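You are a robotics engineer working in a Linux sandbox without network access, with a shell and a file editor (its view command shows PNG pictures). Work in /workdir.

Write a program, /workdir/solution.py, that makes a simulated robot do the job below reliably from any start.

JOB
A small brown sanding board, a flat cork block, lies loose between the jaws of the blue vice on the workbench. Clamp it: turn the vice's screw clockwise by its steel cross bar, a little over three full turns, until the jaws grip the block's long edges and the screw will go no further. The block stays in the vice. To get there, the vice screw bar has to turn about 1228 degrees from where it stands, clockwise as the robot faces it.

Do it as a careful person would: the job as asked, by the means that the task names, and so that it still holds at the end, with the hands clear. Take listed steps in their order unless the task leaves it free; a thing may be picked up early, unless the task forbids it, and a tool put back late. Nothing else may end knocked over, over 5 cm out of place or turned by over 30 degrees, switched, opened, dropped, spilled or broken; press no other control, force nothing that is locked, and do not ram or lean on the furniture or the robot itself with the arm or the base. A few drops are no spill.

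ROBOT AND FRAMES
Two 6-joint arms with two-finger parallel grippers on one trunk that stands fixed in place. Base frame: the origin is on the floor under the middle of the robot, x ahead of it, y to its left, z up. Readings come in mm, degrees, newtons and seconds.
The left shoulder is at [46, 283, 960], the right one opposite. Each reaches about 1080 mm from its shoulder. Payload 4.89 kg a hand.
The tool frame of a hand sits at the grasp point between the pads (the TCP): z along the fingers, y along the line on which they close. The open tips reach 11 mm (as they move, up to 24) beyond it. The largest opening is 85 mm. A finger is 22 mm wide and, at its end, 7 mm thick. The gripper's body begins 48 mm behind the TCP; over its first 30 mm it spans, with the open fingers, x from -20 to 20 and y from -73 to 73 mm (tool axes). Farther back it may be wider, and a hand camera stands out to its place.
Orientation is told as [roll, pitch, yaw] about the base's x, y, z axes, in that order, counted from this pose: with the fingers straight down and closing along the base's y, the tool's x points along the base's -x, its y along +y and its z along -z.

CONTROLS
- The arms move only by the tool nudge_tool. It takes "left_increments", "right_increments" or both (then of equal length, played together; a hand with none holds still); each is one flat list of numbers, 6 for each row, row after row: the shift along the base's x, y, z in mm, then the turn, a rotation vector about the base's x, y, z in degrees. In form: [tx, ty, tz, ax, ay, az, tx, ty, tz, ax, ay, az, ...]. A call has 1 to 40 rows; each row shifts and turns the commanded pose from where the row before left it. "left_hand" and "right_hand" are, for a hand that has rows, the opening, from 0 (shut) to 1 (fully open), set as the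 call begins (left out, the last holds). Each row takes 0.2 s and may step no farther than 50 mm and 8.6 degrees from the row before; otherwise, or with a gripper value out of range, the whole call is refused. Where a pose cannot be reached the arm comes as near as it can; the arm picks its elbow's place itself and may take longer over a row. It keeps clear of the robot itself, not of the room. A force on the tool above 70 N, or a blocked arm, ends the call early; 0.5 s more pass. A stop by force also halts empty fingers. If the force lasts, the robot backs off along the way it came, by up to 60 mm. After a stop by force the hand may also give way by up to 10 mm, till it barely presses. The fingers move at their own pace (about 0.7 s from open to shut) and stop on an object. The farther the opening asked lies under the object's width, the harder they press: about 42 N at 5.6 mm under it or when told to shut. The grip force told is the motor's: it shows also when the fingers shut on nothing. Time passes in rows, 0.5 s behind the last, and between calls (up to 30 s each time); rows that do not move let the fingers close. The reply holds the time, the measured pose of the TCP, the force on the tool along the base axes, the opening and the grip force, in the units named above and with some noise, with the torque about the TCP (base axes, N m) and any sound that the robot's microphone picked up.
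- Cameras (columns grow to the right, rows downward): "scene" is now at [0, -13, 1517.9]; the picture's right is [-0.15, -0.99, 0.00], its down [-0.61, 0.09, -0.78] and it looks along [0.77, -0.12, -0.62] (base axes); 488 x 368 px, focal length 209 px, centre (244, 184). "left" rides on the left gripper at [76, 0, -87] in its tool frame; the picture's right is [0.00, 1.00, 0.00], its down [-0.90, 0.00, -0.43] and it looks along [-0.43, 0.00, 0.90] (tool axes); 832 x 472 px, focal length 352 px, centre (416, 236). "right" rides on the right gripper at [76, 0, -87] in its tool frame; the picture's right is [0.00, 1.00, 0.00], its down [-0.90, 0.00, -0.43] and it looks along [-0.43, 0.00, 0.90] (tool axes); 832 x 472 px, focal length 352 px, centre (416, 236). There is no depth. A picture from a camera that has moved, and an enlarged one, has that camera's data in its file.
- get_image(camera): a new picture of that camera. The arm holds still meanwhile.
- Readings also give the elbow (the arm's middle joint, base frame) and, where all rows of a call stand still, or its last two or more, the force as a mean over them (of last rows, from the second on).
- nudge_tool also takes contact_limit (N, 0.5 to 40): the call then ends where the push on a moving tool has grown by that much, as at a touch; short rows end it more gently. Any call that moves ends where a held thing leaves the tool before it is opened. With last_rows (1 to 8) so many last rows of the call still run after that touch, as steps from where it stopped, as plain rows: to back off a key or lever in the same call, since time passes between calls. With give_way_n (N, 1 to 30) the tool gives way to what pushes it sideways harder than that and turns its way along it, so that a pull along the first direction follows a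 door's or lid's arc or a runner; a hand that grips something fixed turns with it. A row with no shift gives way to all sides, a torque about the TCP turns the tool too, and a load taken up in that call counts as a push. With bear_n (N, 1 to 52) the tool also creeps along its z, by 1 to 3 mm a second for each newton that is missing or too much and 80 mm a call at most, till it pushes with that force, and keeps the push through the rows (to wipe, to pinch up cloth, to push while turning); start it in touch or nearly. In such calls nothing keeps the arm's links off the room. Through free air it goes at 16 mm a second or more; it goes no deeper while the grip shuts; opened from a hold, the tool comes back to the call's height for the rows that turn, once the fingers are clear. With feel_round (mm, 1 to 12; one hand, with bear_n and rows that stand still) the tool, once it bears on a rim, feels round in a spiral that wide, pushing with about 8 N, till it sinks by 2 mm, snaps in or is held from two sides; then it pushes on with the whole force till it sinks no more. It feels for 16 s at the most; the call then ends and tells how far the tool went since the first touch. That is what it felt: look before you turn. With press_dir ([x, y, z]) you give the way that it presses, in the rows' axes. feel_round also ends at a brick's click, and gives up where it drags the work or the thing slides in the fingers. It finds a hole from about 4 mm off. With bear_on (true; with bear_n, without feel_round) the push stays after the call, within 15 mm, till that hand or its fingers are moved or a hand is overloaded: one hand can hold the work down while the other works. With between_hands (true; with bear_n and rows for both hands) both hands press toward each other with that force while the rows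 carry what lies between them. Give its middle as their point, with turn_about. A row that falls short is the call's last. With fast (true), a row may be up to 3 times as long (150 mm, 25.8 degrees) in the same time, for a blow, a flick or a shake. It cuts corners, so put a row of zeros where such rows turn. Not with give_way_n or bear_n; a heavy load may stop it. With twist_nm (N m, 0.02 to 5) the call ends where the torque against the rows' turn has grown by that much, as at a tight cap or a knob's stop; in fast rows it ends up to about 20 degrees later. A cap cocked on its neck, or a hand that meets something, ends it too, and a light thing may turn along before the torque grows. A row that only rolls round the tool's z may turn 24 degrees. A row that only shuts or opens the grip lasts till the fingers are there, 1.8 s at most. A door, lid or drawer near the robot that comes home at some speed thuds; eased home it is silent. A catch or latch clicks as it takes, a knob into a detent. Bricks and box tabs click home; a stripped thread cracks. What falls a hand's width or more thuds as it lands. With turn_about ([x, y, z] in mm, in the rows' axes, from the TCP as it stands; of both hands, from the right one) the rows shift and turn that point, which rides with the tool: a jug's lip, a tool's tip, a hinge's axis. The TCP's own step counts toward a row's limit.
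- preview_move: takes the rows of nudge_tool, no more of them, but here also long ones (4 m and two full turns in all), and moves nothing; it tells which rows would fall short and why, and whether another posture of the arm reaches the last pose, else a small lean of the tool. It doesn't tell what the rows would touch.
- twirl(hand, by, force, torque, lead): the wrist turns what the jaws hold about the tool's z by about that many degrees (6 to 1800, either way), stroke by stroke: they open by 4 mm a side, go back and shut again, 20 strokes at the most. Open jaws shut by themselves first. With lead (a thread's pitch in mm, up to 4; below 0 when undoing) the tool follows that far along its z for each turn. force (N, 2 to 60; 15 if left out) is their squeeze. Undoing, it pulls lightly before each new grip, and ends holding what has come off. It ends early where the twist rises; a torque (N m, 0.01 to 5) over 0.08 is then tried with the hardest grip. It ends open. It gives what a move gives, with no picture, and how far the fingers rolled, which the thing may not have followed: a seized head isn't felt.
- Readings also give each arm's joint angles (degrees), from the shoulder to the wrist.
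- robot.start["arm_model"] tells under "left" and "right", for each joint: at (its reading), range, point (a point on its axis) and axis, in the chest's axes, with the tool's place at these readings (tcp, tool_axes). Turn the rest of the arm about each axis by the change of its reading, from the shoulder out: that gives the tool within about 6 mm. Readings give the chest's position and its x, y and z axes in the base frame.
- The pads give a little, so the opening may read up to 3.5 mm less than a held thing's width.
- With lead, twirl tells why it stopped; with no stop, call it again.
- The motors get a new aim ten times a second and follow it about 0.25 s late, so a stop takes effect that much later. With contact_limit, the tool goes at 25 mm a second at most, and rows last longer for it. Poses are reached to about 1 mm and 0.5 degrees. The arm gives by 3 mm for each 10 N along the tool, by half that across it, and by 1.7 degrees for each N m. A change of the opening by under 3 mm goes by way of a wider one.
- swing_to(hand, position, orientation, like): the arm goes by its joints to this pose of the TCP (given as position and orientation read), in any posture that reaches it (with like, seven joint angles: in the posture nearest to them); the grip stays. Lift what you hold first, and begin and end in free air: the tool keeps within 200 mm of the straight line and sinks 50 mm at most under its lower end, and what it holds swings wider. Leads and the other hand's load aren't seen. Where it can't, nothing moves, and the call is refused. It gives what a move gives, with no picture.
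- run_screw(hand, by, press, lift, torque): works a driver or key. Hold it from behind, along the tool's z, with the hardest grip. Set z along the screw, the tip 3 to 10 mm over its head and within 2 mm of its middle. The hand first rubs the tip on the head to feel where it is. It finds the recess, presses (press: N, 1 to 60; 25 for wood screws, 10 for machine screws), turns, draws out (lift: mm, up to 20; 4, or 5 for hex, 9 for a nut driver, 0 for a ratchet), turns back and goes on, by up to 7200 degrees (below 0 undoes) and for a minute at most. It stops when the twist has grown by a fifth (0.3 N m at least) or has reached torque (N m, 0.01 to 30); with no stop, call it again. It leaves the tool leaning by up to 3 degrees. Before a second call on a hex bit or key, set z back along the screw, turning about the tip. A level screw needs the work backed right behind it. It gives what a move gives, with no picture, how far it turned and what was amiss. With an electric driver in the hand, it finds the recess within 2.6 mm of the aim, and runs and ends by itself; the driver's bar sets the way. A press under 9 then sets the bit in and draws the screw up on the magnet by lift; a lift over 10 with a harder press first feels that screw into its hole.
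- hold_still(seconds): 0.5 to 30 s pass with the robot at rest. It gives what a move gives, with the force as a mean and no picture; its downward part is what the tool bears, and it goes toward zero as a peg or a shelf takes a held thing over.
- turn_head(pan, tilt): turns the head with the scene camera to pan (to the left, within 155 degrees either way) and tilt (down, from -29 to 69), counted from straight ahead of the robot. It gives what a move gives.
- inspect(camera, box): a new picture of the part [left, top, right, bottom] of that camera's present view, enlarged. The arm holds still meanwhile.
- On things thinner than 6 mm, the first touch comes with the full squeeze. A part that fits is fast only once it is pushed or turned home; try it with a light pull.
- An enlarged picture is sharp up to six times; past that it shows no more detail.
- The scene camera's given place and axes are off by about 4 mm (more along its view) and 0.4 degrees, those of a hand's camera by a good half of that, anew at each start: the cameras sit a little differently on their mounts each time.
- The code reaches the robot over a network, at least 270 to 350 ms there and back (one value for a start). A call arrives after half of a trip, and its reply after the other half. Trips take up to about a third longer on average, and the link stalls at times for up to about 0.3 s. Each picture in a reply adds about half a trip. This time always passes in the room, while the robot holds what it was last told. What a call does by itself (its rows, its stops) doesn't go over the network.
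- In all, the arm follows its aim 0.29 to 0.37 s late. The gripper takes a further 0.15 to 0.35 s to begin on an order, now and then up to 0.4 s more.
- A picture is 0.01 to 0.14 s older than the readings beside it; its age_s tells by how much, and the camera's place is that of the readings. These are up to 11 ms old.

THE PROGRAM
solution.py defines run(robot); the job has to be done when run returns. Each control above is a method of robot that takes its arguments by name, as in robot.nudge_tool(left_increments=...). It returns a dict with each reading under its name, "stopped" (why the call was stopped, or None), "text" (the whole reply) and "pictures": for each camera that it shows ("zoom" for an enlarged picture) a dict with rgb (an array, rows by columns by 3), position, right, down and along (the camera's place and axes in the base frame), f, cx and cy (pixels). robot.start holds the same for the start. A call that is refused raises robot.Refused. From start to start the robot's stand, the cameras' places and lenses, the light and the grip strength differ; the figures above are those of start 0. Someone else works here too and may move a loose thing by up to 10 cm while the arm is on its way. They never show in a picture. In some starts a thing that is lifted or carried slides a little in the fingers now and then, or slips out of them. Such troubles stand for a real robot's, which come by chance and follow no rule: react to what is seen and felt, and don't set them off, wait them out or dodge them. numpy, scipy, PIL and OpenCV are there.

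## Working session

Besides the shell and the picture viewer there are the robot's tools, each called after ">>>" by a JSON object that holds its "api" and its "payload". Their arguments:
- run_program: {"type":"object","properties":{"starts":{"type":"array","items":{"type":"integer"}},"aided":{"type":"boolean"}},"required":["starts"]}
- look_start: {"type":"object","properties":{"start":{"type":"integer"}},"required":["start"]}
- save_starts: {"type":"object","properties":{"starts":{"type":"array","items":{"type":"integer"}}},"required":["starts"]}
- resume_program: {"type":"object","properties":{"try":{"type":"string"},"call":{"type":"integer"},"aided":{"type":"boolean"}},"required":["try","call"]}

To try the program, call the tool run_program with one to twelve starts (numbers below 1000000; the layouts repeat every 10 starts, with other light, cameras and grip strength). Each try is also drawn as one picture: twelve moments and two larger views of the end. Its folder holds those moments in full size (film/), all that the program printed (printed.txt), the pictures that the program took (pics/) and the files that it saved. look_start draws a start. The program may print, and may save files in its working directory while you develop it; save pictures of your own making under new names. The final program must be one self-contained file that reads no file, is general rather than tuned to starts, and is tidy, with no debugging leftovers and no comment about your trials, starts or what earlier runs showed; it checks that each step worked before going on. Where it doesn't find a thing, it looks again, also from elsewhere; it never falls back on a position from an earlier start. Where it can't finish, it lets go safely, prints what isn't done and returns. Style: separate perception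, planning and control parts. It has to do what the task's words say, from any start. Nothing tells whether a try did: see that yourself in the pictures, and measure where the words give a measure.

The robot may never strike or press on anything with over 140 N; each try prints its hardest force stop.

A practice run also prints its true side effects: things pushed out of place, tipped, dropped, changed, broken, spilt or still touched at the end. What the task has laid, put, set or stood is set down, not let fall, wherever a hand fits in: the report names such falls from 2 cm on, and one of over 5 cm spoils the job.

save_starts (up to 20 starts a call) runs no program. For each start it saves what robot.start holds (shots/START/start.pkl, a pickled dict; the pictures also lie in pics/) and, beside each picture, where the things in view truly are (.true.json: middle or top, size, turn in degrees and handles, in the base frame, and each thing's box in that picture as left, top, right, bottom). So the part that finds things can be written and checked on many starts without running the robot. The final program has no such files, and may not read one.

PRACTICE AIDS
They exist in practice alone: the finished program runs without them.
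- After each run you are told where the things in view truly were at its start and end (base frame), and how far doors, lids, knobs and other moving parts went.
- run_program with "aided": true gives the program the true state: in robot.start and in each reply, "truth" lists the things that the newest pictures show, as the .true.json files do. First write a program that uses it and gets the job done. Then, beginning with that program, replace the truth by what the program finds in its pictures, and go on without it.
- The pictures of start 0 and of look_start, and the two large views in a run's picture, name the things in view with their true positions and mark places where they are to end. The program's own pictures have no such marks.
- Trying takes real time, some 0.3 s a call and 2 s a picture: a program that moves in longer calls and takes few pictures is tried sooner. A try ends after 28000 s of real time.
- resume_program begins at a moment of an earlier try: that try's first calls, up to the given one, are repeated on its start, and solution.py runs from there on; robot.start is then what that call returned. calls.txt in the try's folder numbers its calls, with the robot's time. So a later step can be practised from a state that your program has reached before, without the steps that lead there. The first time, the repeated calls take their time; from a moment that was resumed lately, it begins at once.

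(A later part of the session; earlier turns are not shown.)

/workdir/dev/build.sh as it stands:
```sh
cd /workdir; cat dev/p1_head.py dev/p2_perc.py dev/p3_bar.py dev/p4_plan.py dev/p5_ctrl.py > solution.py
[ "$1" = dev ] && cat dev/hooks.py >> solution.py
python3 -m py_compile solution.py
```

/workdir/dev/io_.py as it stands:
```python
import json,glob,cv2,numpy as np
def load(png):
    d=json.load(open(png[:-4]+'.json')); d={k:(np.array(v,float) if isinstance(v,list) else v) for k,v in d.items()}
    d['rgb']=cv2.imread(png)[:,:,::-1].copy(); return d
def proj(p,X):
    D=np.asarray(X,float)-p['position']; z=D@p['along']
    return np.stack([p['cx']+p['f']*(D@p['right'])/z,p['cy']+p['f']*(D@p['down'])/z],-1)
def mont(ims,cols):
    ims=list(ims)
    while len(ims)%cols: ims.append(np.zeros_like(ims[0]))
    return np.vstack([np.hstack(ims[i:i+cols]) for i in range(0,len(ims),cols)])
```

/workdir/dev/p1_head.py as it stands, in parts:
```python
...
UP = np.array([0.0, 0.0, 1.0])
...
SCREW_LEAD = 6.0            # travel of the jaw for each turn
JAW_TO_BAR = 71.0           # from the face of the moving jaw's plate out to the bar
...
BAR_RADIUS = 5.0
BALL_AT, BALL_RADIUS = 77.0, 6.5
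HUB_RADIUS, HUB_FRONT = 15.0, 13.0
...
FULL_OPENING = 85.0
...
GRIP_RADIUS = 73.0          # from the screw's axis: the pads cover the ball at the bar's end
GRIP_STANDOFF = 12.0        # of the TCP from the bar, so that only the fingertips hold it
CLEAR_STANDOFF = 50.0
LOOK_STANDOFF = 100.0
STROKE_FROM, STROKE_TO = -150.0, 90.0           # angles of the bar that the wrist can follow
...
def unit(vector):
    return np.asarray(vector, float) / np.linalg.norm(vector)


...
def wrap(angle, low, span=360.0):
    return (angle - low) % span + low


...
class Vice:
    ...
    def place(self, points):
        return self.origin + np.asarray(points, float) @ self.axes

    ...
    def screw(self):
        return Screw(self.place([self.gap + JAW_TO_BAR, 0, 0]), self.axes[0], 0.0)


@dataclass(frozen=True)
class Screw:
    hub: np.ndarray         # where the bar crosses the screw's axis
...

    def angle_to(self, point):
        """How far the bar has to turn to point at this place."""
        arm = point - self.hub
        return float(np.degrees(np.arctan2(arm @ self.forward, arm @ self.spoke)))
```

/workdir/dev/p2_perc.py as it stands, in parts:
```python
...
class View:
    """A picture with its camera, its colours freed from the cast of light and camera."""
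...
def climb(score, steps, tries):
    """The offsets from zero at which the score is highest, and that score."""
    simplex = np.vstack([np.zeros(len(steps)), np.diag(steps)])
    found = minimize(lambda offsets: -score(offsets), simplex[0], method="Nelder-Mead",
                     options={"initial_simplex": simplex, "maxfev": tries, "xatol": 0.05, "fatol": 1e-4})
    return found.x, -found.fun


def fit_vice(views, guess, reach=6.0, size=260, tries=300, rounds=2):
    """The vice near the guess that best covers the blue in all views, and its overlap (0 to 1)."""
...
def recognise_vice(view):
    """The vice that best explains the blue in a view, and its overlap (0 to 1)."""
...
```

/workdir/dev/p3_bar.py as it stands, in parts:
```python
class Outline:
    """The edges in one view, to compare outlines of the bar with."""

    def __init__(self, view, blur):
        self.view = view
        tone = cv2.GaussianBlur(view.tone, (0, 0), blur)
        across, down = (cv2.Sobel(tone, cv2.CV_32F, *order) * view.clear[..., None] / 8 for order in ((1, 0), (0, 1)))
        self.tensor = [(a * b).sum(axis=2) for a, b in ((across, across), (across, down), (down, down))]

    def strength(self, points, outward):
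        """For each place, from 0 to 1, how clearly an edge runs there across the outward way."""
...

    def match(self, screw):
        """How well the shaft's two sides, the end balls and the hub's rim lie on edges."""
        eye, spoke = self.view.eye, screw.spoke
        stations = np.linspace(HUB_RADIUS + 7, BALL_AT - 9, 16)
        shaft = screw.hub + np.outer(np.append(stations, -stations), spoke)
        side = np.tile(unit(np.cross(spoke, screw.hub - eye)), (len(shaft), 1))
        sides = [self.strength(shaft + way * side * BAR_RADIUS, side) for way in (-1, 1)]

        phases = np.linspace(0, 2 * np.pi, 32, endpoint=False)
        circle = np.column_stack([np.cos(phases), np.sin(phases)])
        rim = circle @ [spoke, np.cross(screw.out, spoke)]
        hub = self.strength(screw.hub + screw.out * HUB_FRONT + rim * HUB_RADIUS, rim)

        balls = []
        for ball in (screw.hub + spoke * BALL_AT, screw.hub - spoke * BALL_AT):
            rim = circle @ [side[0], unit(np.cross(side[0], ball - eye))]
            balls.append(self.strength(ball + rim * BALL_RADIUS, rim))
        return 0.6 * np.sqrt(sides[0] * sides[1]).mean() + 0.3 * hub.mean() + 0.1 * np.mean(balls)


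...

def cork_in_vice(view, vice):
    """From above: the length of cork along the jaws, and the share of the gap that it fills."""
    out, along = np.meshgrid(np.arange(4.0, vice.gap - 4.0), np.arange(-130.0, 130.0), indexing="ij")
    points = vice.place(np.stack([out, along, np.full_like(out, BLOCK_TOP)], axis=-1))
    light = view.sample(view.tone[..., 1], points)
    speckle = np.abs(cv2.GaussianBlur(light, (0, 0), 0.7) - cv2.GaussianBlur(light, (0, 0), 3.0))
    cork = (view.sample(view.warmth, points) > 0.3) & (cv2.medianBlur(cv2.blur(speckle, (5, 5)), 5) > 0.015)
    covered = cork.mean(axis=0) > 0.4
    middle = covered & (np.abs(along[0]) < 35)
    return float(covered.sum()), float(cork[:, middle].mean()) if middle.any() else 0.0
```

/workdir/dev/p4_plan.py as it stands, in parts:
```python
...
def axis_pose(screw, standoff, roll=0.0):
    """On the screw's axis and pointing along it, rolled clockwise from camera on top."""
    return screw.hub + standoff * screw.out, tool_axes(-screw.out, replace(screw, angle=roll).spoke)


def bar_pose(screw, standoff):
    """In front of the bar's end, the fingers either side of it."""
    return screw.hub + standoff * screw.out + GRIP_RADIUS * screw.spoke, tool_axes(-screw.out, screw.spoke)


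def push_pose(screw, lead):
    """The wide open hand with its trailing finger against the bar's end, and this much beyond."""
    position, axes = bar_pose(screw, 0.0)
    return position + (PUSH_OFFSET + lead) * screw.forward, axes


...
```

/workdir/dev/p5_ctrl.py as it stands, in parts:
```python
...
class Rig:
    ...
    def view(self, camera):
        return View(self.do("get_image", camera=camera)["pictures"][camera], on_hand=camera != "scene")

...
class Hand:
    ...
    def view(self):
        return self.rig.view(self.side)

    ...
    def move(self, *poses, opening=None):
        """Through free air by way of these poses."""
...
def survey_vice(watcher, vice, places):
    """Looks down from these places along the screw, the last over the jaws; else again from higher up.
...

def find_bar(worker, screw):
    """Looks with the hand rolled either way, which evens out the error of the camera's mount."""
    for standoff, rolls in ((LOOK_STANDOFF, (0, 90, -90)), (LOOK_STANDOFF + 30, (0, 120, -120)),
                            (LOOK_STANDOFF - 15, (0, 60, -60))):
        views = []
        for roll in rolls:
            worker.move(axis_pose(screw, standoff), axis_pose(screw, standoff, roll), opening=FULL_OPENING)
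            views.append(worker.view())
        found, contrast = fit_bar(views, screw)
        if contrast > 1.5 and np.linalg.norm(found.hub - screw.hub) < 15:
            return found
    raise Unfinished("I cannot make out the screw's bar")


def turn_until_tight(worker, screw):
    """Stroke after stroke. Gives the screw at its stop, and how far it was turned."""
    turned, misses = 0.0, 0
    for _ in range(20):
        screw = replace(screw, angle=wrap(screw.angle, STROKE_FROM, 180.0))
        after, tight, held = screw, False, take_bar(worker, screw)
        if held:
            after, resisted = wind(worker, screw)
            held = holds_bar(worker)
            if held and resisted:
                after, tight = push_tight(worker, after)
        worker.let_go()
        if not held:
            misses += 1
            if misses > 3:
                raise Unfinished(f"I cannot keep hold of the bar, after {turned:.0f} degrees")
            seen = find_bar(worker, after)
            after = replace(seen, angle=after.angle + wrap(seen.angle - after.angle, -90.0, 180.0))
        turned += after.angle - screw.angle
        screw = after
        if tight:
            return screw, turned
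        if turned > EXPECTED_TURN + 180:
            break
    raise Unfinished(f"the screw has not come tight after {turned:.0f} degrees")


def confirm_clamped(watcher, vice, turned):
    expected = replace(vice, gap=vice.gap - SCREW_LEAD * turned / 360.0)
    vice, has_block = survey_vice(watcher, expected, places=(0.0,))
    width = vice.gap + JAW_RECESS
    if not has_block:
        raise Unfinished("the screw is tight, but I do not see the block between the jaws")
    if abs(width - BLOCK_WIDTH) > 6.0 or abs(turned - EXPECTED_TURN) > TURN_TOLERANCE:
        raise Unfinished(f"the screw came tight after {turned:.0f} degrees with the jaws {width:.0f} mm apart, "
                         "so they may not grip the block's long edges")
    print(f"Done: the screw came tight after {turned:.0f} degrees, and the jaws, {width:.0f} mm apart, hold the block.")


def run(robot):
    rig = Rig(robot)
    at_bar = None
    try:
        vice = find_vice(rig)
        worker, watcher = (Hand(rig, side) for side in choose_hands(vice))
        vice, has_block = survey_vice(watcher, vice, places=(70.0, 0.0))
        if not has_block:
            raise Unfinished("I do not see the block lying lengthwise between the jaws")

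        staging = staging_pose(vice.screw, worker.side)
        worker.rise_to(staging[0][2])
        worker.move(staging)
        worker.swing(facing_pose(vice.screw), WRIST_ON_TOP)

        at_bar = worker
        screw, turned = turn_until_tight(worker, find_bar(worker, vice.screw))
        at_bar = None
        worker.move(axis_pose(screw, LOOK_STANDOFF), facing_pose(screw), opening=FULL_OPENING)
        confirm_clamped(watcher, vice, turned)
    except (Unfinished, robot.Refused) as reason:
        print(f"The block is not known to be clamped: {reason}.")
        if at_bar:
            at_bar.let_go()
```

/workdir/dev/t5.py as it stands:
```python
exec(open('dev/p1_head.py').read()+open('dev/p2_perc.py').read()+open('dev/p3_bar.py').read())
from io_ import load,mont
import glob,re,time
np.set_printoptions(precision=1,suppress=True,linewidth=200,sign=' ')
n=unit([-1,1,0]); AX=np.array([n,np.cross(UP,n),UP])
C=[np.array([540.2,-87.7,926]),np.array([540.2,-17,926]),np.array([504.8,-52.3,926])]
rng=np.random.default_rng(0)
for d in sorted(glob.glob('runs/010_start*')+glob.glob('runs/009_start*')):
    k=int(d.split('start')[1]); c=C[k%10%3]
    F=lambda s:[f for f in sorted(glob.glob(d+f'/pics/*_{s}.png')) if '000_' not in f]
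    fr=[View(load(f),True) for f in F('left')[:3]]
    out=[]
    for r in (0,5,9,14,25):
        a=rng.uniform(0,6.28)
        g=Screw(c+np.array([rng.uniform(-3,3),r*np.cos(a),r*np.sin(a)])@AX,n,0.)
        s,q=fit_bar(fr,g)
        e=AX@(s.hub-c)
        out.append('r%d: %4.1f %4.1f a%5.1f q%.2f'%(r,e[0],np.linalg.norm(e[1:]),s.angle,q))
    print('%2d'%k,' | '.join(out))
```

```bash
cd /workdir && python3 - <<'EOF'
s=open('dev/p3_bar.py').read()
old=s[s.index("    def match(self, screw):"):s.index("def cork_in_vice")]
new='''    def shaft(self, screw):
        """How well both sides of the bar's shaft lie on edges."""
        stations = np.linspace(HUB_RADIUS + 7, BALL_AT - 9, 16)
        middles = screw.hub + np.outer(np.append(stations, -stations), screw.spoke)
        side = np.tile(unit(np.cross(screw.spoke, screw.hub - self.view.eye)), (len(middles), 1))
        one, other = (self.strength(middles + way * side * BAR_RADIUS, side) for way in (-1, 1))
        return np.sqrt(one * other).mean()

    def circle(self, centre, normal, radius):
        """How well this circle lies on edges."""
        first = unit(np.cross(normal, UP))
        phases = np.linspace(0, 2 * np.pi, 32, endpoint=False)
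        outward = np.outer(np.cos(phases), first) + np.outer(np.sin(phases), unit(np.cross(normal, first)))
        return self.strength(centre + outward * radius, outward).mean()

    def match(self, screw):
        """How well the shaft, the hub's rim and the end balls lie on edges."""
        hub = self.circle(screw.hub + screw.out * HUB_FRONT, screw.out, HUB_RADIUS)
        balls = [self.circle(ball, ball - self.view.eye, BALL_RADIUS)
                 for ball in (screw.hub + screw.spoke * BALL_AT, screw.hub - screw.spoke * BALL_AT)]
        return 0.6 * self.shaft(screw) + 0.3 * hub + 0.1 * np.mean(balls)


def fit_bar(views, guess):
    """The screw with the bar's true place and angle, and how far its shaft stands out (from 1 up)."""
    outlines = [Outline(view) for view in views]
    axes = np.array([guess.out, np.cross(UP, guess.out), UP])
    angles = np.arange(0.0, 180.0, 2.0)

    def shaft(screw):
        return np.mean([outline.shaft(screw) for outline in outlines])

    def shifted(offsets):
        return Screw(guess.hub + offsets[:3] @ axes, guess.out, rough_angle + offsets[3])

    def match(offsets):
        return np.mean([outline.match(shifted(offsets)) for outline in outlines])

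    rough_angle = max(angles, key=lambda angle: shaft(replace(guess, angle=angle)))
    fits = [climb(match, np.array([3.0, 2.0 * a, 2.0 * b, 2.0 * a * b]), 200)
            for a, b in itertools.product((-1, 1), repeat=2)]
    screw = shifted(max(fits, key=lambda fit: fit[1])[0])
    return screw, shaft(screw) / np.median([shaft(replace(screw, angle=angle)) for angle in angles])


'''
s=s.replace(old,new).replace("def __init__(self, view, blur):","def __init__(self, view):").replace("(0, 0), blur)","(0, 0), 1.0)")
open('dev/p3_bar.py','w').write(s)
EOF
PYTHONPATH=$PYTHONPATH:dev python3 dev/t5.py
```

```text
 1 r0: -0.9  0.7 a 42.5 q2.99 | r5: -0.9  0.7 a 42.5 q3.00 | r9: -0.9  0.8 a 42.6 q3.00 | r14: -0.9  0.7 a 42.6 q2.99 | r25:  1.8 23.2 a 53.6 q1.52
 2 r0:  6.4  1.3 a 42.0 q3.59 | r5:  5.8  2.0 a 42.1 q3.50 | r9:  5.7  1.9 a 42.0 q3.51 | r14: -8.2 13.8 a 90.8 q1.93 | r25: -3.4 27.2 a 70.1 q1.62
 7 r0: -6.2  1.4 a 41.3 q3.09 | r5: -6.2  1.3 a 41.3 q3.08 | r9: -6.0  1.6 a 41.3 q3.12 | r14:  2.9 12.5 a 57.3 q1.66 | r25: -7.3 23.7 a 89.7 q2.28
11 r0:  3.3  0.6 a 42.3 q3.36 | r5:  3.4  0.6 a 42.3 q3.36 | r9: -1.5  6.4 a 48.4 q2.30 | r14:  1.8  1.7 a 42.6 q3.16 | r25: -12.6 31.6 a 94.6 q2.00
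12 r0:  0.0  0.6 a 43.1 q2.76 | r5:  2.7  1.6 a 42.6 q3.14 | r9:  2.6  1.6 a 42.6 q3.14 | r14:  0.2  1.0 a 41.9 q2.71 | r25: -1.1 20.7 a 48.4 q1.86
14 r0: -5.6  0.9 a 41.9 q3.04 | r5: -5.7  0.9 a 41.9 q3.04 | r9: -11.7  3.6 a 42.2 q3.07 | r14: -11.5  2.0 a 42.0 q2.89 | r25: -11.5  2.3 a 42.1 q2.90
16 r0: -0.3  3.3 a 41.8 q3.14 | r5: -0.8  3.9 a 42.0 q2.95 | r9: -0.4  2.4 a 42.0 q3.06 | r14:  1.6  6.1 a 48.0 q2.36 | r25:  8.4 27.9 a 68.7 q1.34
18 r0:  6.9  2.8 a 42.1 q3.19 | r5:  7.1  2.9 a 42.1 q3.21 | r9:  6.7  2.1 a 42.1 q3.03 | r14:  7.2 11.0 a 42.3 q2.97 | r25: -6.7 29.9 a 97.0 q1.73
19 r0: -4.8  4.0 a 42.2 q3.17 | r5: -4.8  4.1 a 42.2 q3.18 | r9: -8.3  4.7 a 48.2 q2.44 | r14: -1.1 14.4 a 94.1 q1.81 | r25:  1.5 24.9 a 46.1 q1.93
 3 r0: -3.2  0.9 a 41.9 q3.45 | r5: -3.2  0.9 a 41.9 q3.45 | r9: -3.2  0.9 a 41.9 q3.45 | r14: -3.2  0.9 a 41.9 q3.45 | r25:  7.1 29.1 a 87.8 q2.50
 4 r0: -3.7  1.3 a 41.7 q3.59 | r5: -3.8  1.3 a 41.8 q3.58 | r9: -3.8  1.3 a 41.8 q3.60 | r14: -3.6  7.4 a 54.5 q2.09 | r25:  6.9 29.9 a 59.1 q1.64
 5 r0: -1.7  2.5 a 42.2 q2.99 | r5: -2.5  3.4 a 42.1 q3.01 | r9: -1.4  0.9 a 42.1 q3.06 | r14: -1.8  2.6 a 42.2 q3.00 | r25: -1.1 26.1 a 89.9 q2.37
 6 r0: -1.9  1.5 a 42.0 q3.34 | r5: -1.9  1.5 a 42.0 q3.34 | r9: -0.7  1.0 a 41.9 q3.50 | r14: -14.3 11.8 a 93.9 q1.55 | r25: -1.9  1.4 a 41.9 q3.34
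 8 r0:  0.9  2.1 a 41.7 q3.62 | r5:  0.8  2.2 a 41.7 q3.62 | r9:  0.9  2.2 a 41.8 q3.61 | r14: -9.5 17.1 a 89.6 q2.19 | r25: -12.2 33.9 a102.8 q1.63
 9 r0: -1.6  1.3 a 41.8 q3.02 | r5: -7.9  3.4 a 42.1 q3.10 | r9: -7.8  3.6 a 42.2 q3.10 | r14: -2.1  4.0 a 42.2 q2.80 | r25: -10.7 31.8 a 68.4 q1.40
```

```bash
cd /workdir && python3 - <<'EOF'
def sub(f,old,new):
    s=open(f).read(); assert s.count(old)==1,(f,old,s.count(old)); open(f,'w').write(s.replace(old,new))
p1,p3,p4,p5=('dev/p1_head.py','dev/p3_bar.py','dev/p4_plan.py','dev/p5_ctrl.py')
sub(p1,'''        return Screw(self.place([self.gap + JAW_TO_BAR, 0, 0]), self.axes[0], 0.0)
''','''        return Screw(self.place([self.gap + JAW_TO_BAR, 0, 0]), self.axes[0], 0.0)

    def turned(self, degrees):
        return replace(self, gap=self.gap - SCREW_LEAD * degrees / 360.0)
''')
sub(p1,'''    def angle_to(self, point):''','''    def centred_on(self, point):
        """Shifted across the axis alone, so that the axis passes through this place."""
        return replace(self, hub=point - self.out * ((point - self.hub) @ self.out))

    def angle_to(self, point):''')
sub(p1,'''GRIP_STANDOFF = 12.0        # of the TCP from the bar, so that only the fingertips hold it
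CLEAR_STANDOFF = 50.0
''','''GRIP_STANDOFF = 10.0        # of the TCP from the bar, so that only the fingertips hold it
PUSH_STANDOFF = -3.0        # wide open fingers reach less far
CLEAR_STANDOFF = 50.0
''')
sub(p4,"position, axes = bar_pose(screw, 0.0)","position, axes = bar_pose(screw, PUSH_STANDOFF)")
sub(p3,'''def cork_in_vice(''','''def recognise_bar(views, vice):
    """The screw in views from the front, or None. These tell depth badly, so that stays the vice's."""
    rough = vice.screw.centred_on(fit_vice(views, vice)[0].screw.hub)
    found, contrast = fit_bar(views, rough)
    screw = replace(rough.centred_on(found.hub), angle=found.angle)
    return screw if contrast > 2.2 and np.linalg.norm(screw.hub - rough.hub) < 10.0 else None


def cork_in_vice(''')
sub(p5,"def find_bar(worker, screw):","def find_bar(worker, vice):")
sub(p5,'''            worker.move(axis_pose(screw, standoff), axis_pose(screw, standoff, roll), opening=FULL_OPENING)
            views.append(worker.view())
        found, contrast = fit_bar(views, screw)
        if contrast > 1.5 and np.linalg.norm(found.hub - screw.hub) < 15:
            return found
''','''            worker.move(axis_pose(vice.screw, standoff), axis_pose(vice.screw, standoff, roll), opening=FULL_OPENING)
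            views.append(worker.view())
        screw = recognise_bar(views, vice)
        if screw is not None:
            return screw
''')
sub(p5,'''def turn_until_tight(worker, screw):
    """Stroke after stroke. Gives the screw at its stop, and how far it was turned."""
    turned, misses = 0.0, 0
''','''def turn_until_tight(worker, vice):
    """Stroke after stroke. Gives the screw at its stop, and how far it was turned."""
    screw, turned, misses = find_bar(worker, vice), 0.0, 0
''')
sub(p5,'''            seen = find_bar(worker, after)
            after = replace(seen, angle=after.angle + wrap(seen.angle - after.angle, -90.0, 180.0))
''','''            seen = find_bar(worker, vice.turned(turned + after.angle - screw.angle))
            after = replace(seen, angle=wrap(seen.angle, after.angle - 135.0, 180.0))
''')
sub(p5,'''    expected = replace(vice, gap=vice.gap - SCREW_LEAD * turned / 360.0)
    vice, has_block = survey_vice(watcher, expected, places=(0.0,))
''','''    vice, has_block = survey_vice(watcher, vice.turned(turned), places=(0.0,))
''')
sub(p5,"turn_until_tight(worker, find_bar(worker, vice.screw))","turn_until_tight(worker, vice)")
EOF
cat > dev/t6.py <<'EOF'
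exec(open('dev/p1_head.py').read()+open('dev/p2_perc.py').read()+open('dev/p3_bar.py').read())
from io_ import load,mont
import glob,re,sys
np.set_printoptions(precision=1,suppress=True,linewidth=200,sign=' ')
n=unit([-1,1,0]); AX=np.array([n,np.cross(UP,n),UP])
C=[np.array([540.2,-87.7,926]),np.array([540.2,-17,926]),np.array([504.8,-52.3,926])]
_f=fit_bar
def fit_bar(*a):
    global Q
    o=_f(*a); Q=o[1]; return o
for d in sorted(sum((glob.glob(f'runs/{r}_start*') for r in sys.argv[1:]),[])):
    k=int(d.split('start')[1]); c=C[k%10%3]
    F=lambda s:[f for f in sorted(glob.glob(d+f'/pics/*_{s}.png')) if '000_' not in f]
    v0,o0=recognise_vice(View(load(F('zoom')[0]),False))
    top=[View(load(f),True) for f in F('right')[:2]]; fr=[View(load(f),True) for f in F('left')[:3]]
    v1,o1=fit_vice(top,v0,rounds=3)
    s=recognise_bar(fr,v1)
    print('%4d'%k,'%.2f'%o0,AX@(v0.screw.hub-c),'| top %.2f %.1f %.1f'%(o1,v1.yaw,v1.gap),AX@(v1.screw.hub-c),np.array(cork_in_vice(top[-1],v1))*[1,100],'| bar',None if s is None else (AX@(s.hub-c),round(s.angle,1)),'%.2f'%Q)
EOF
PYTHONPATH=$PYTHONPATH:dev python3 dev/t6.py 009 010; sh dev/build.sh dev
```

```text
   1 0.90 [ -1.1  -8.9 -15.2] | top 0.93 135.2 65.4 [ 1.2  1.   2.2] [ 110.  100.] | bar (array([ 1.2,  0.4,  0.6]), np.float64(42.6)) 2.99
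   2 0.89 [-15.5  -1.6  -2.2] | top 0.92 135.0 65.0 [-3.3  4.7  3.5] [ 109.  100.] | bar (array([-3.3, -2.3, -1.1]), np.float64(42.0)) 3.55
   7 0.89 [-7.7 -6.6 -5.5] | top 0.93 135.2 65.5 [-0.4  4.3  0.7] [ 110.    99.9] | bar (array([-0.4, -0.2,  1.3]), np.float64(41.3)) 3.08
  11 0.90 [-2.5 -5.5 -4.7] | top 0.93 134.8 64.9 [-1.3 -0.1  0.3] [ 109.  100.] | bar (array([-1.3,  0.4,  0.6]), np.float64(42.3)) 3.36
  12 0.88 [ -8.   -8.4 -13.3] | top 0.93 135.0 65.5 [-2.5  3.9 -0.8] [ 110.  100.] | bar (array([-2.5, -0.5,  0.9]), np.float64(41.8)) 2.74
  14 0.88 [-1.2 -9.  -8.6] | top 0.93 135.0 65.3 [-1.2  3.2 -2.1] [ 109.  100.] | bar (array([-1.2,  1.6,  3.2]), np.float64(42.2)) 3.07
  16 0.88 [ 0.2 -0.8 -6. ] | top 0.93 134.9 64.9 [-0.6 -0.1  1.5] [ 110.  100.] | bar (array([-0.6, -3.2, -0.5]), np.float64(41.8)) 3.15
  18 0.90 [-7.9 -0.  -1.6] | top 0.92 135.2 65.2 [-2.8 -1.5 -6.1] [ 110.  100.] | bar (array([-2.8, -1.4, -2.2]), np.float64(42.3)) 2.53
  19 0.89 [-17.5  -9.9 -10.6] | top 0.92 135.2 65.2 [ 0.3  4.8  1.9] [ 108.    99.8] | bar (array([ 0.4, -1.3,  2.6]), np.float64(42.2)) 3.18
   3 0.89 [ -6.8  -7.1 -10.3] | top 0.93 135.3 65.9 [ 2.9  2.1 -1.8] [ 110.  100.] | bar (array([ 3. , -0.3,  0.9]), np.float64(42.0)) 3.44
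   4 0.91 [-2.8  0.3  2.4] | top 0.92 135.1 65.1 [-3.3  3.3 -4.7] [ 110.  100.] | bar (array([-3.2, -0.1,  1.8]), np.float64(41.8)) 3.61
   5 0.89 [-6.5 -0.6 -5.9] | top 0.93 135.1 65.3 [-2.3 -0.8 -1.1] [ 110.    99.9] | bar (array([-2.3,  1.1,  2.4]), np.float64(42.2)) 3.01
   6 0.89 [ -8.  -11.2 -10.8] | top 0.92 134.9 65.2 [-3.2  0.6 -0.6] [ 109.  100.] | bar (array([-3.2,  1. ,  1.2]), np.float64(41.9)) 3.34
   8 0.91 [ -6.2  -1.5 -13.8] | top 0.93 135.1 65.5 [-1.4 -2.1 -5.4] [ 110.  100.] | bar (array([-1.4, -0.8,  0.1]), np.float64(41.8)) 3.72
   9 0.90 [-12.6  -5.7  -2.2] | top 0.93 135.0 66.0 [-0.6 -0.8 -6.4] [ 110.    99.6] | bar (array([-0.6,  0.8, -1. ]), np.float64(41.8)) 3.02
```

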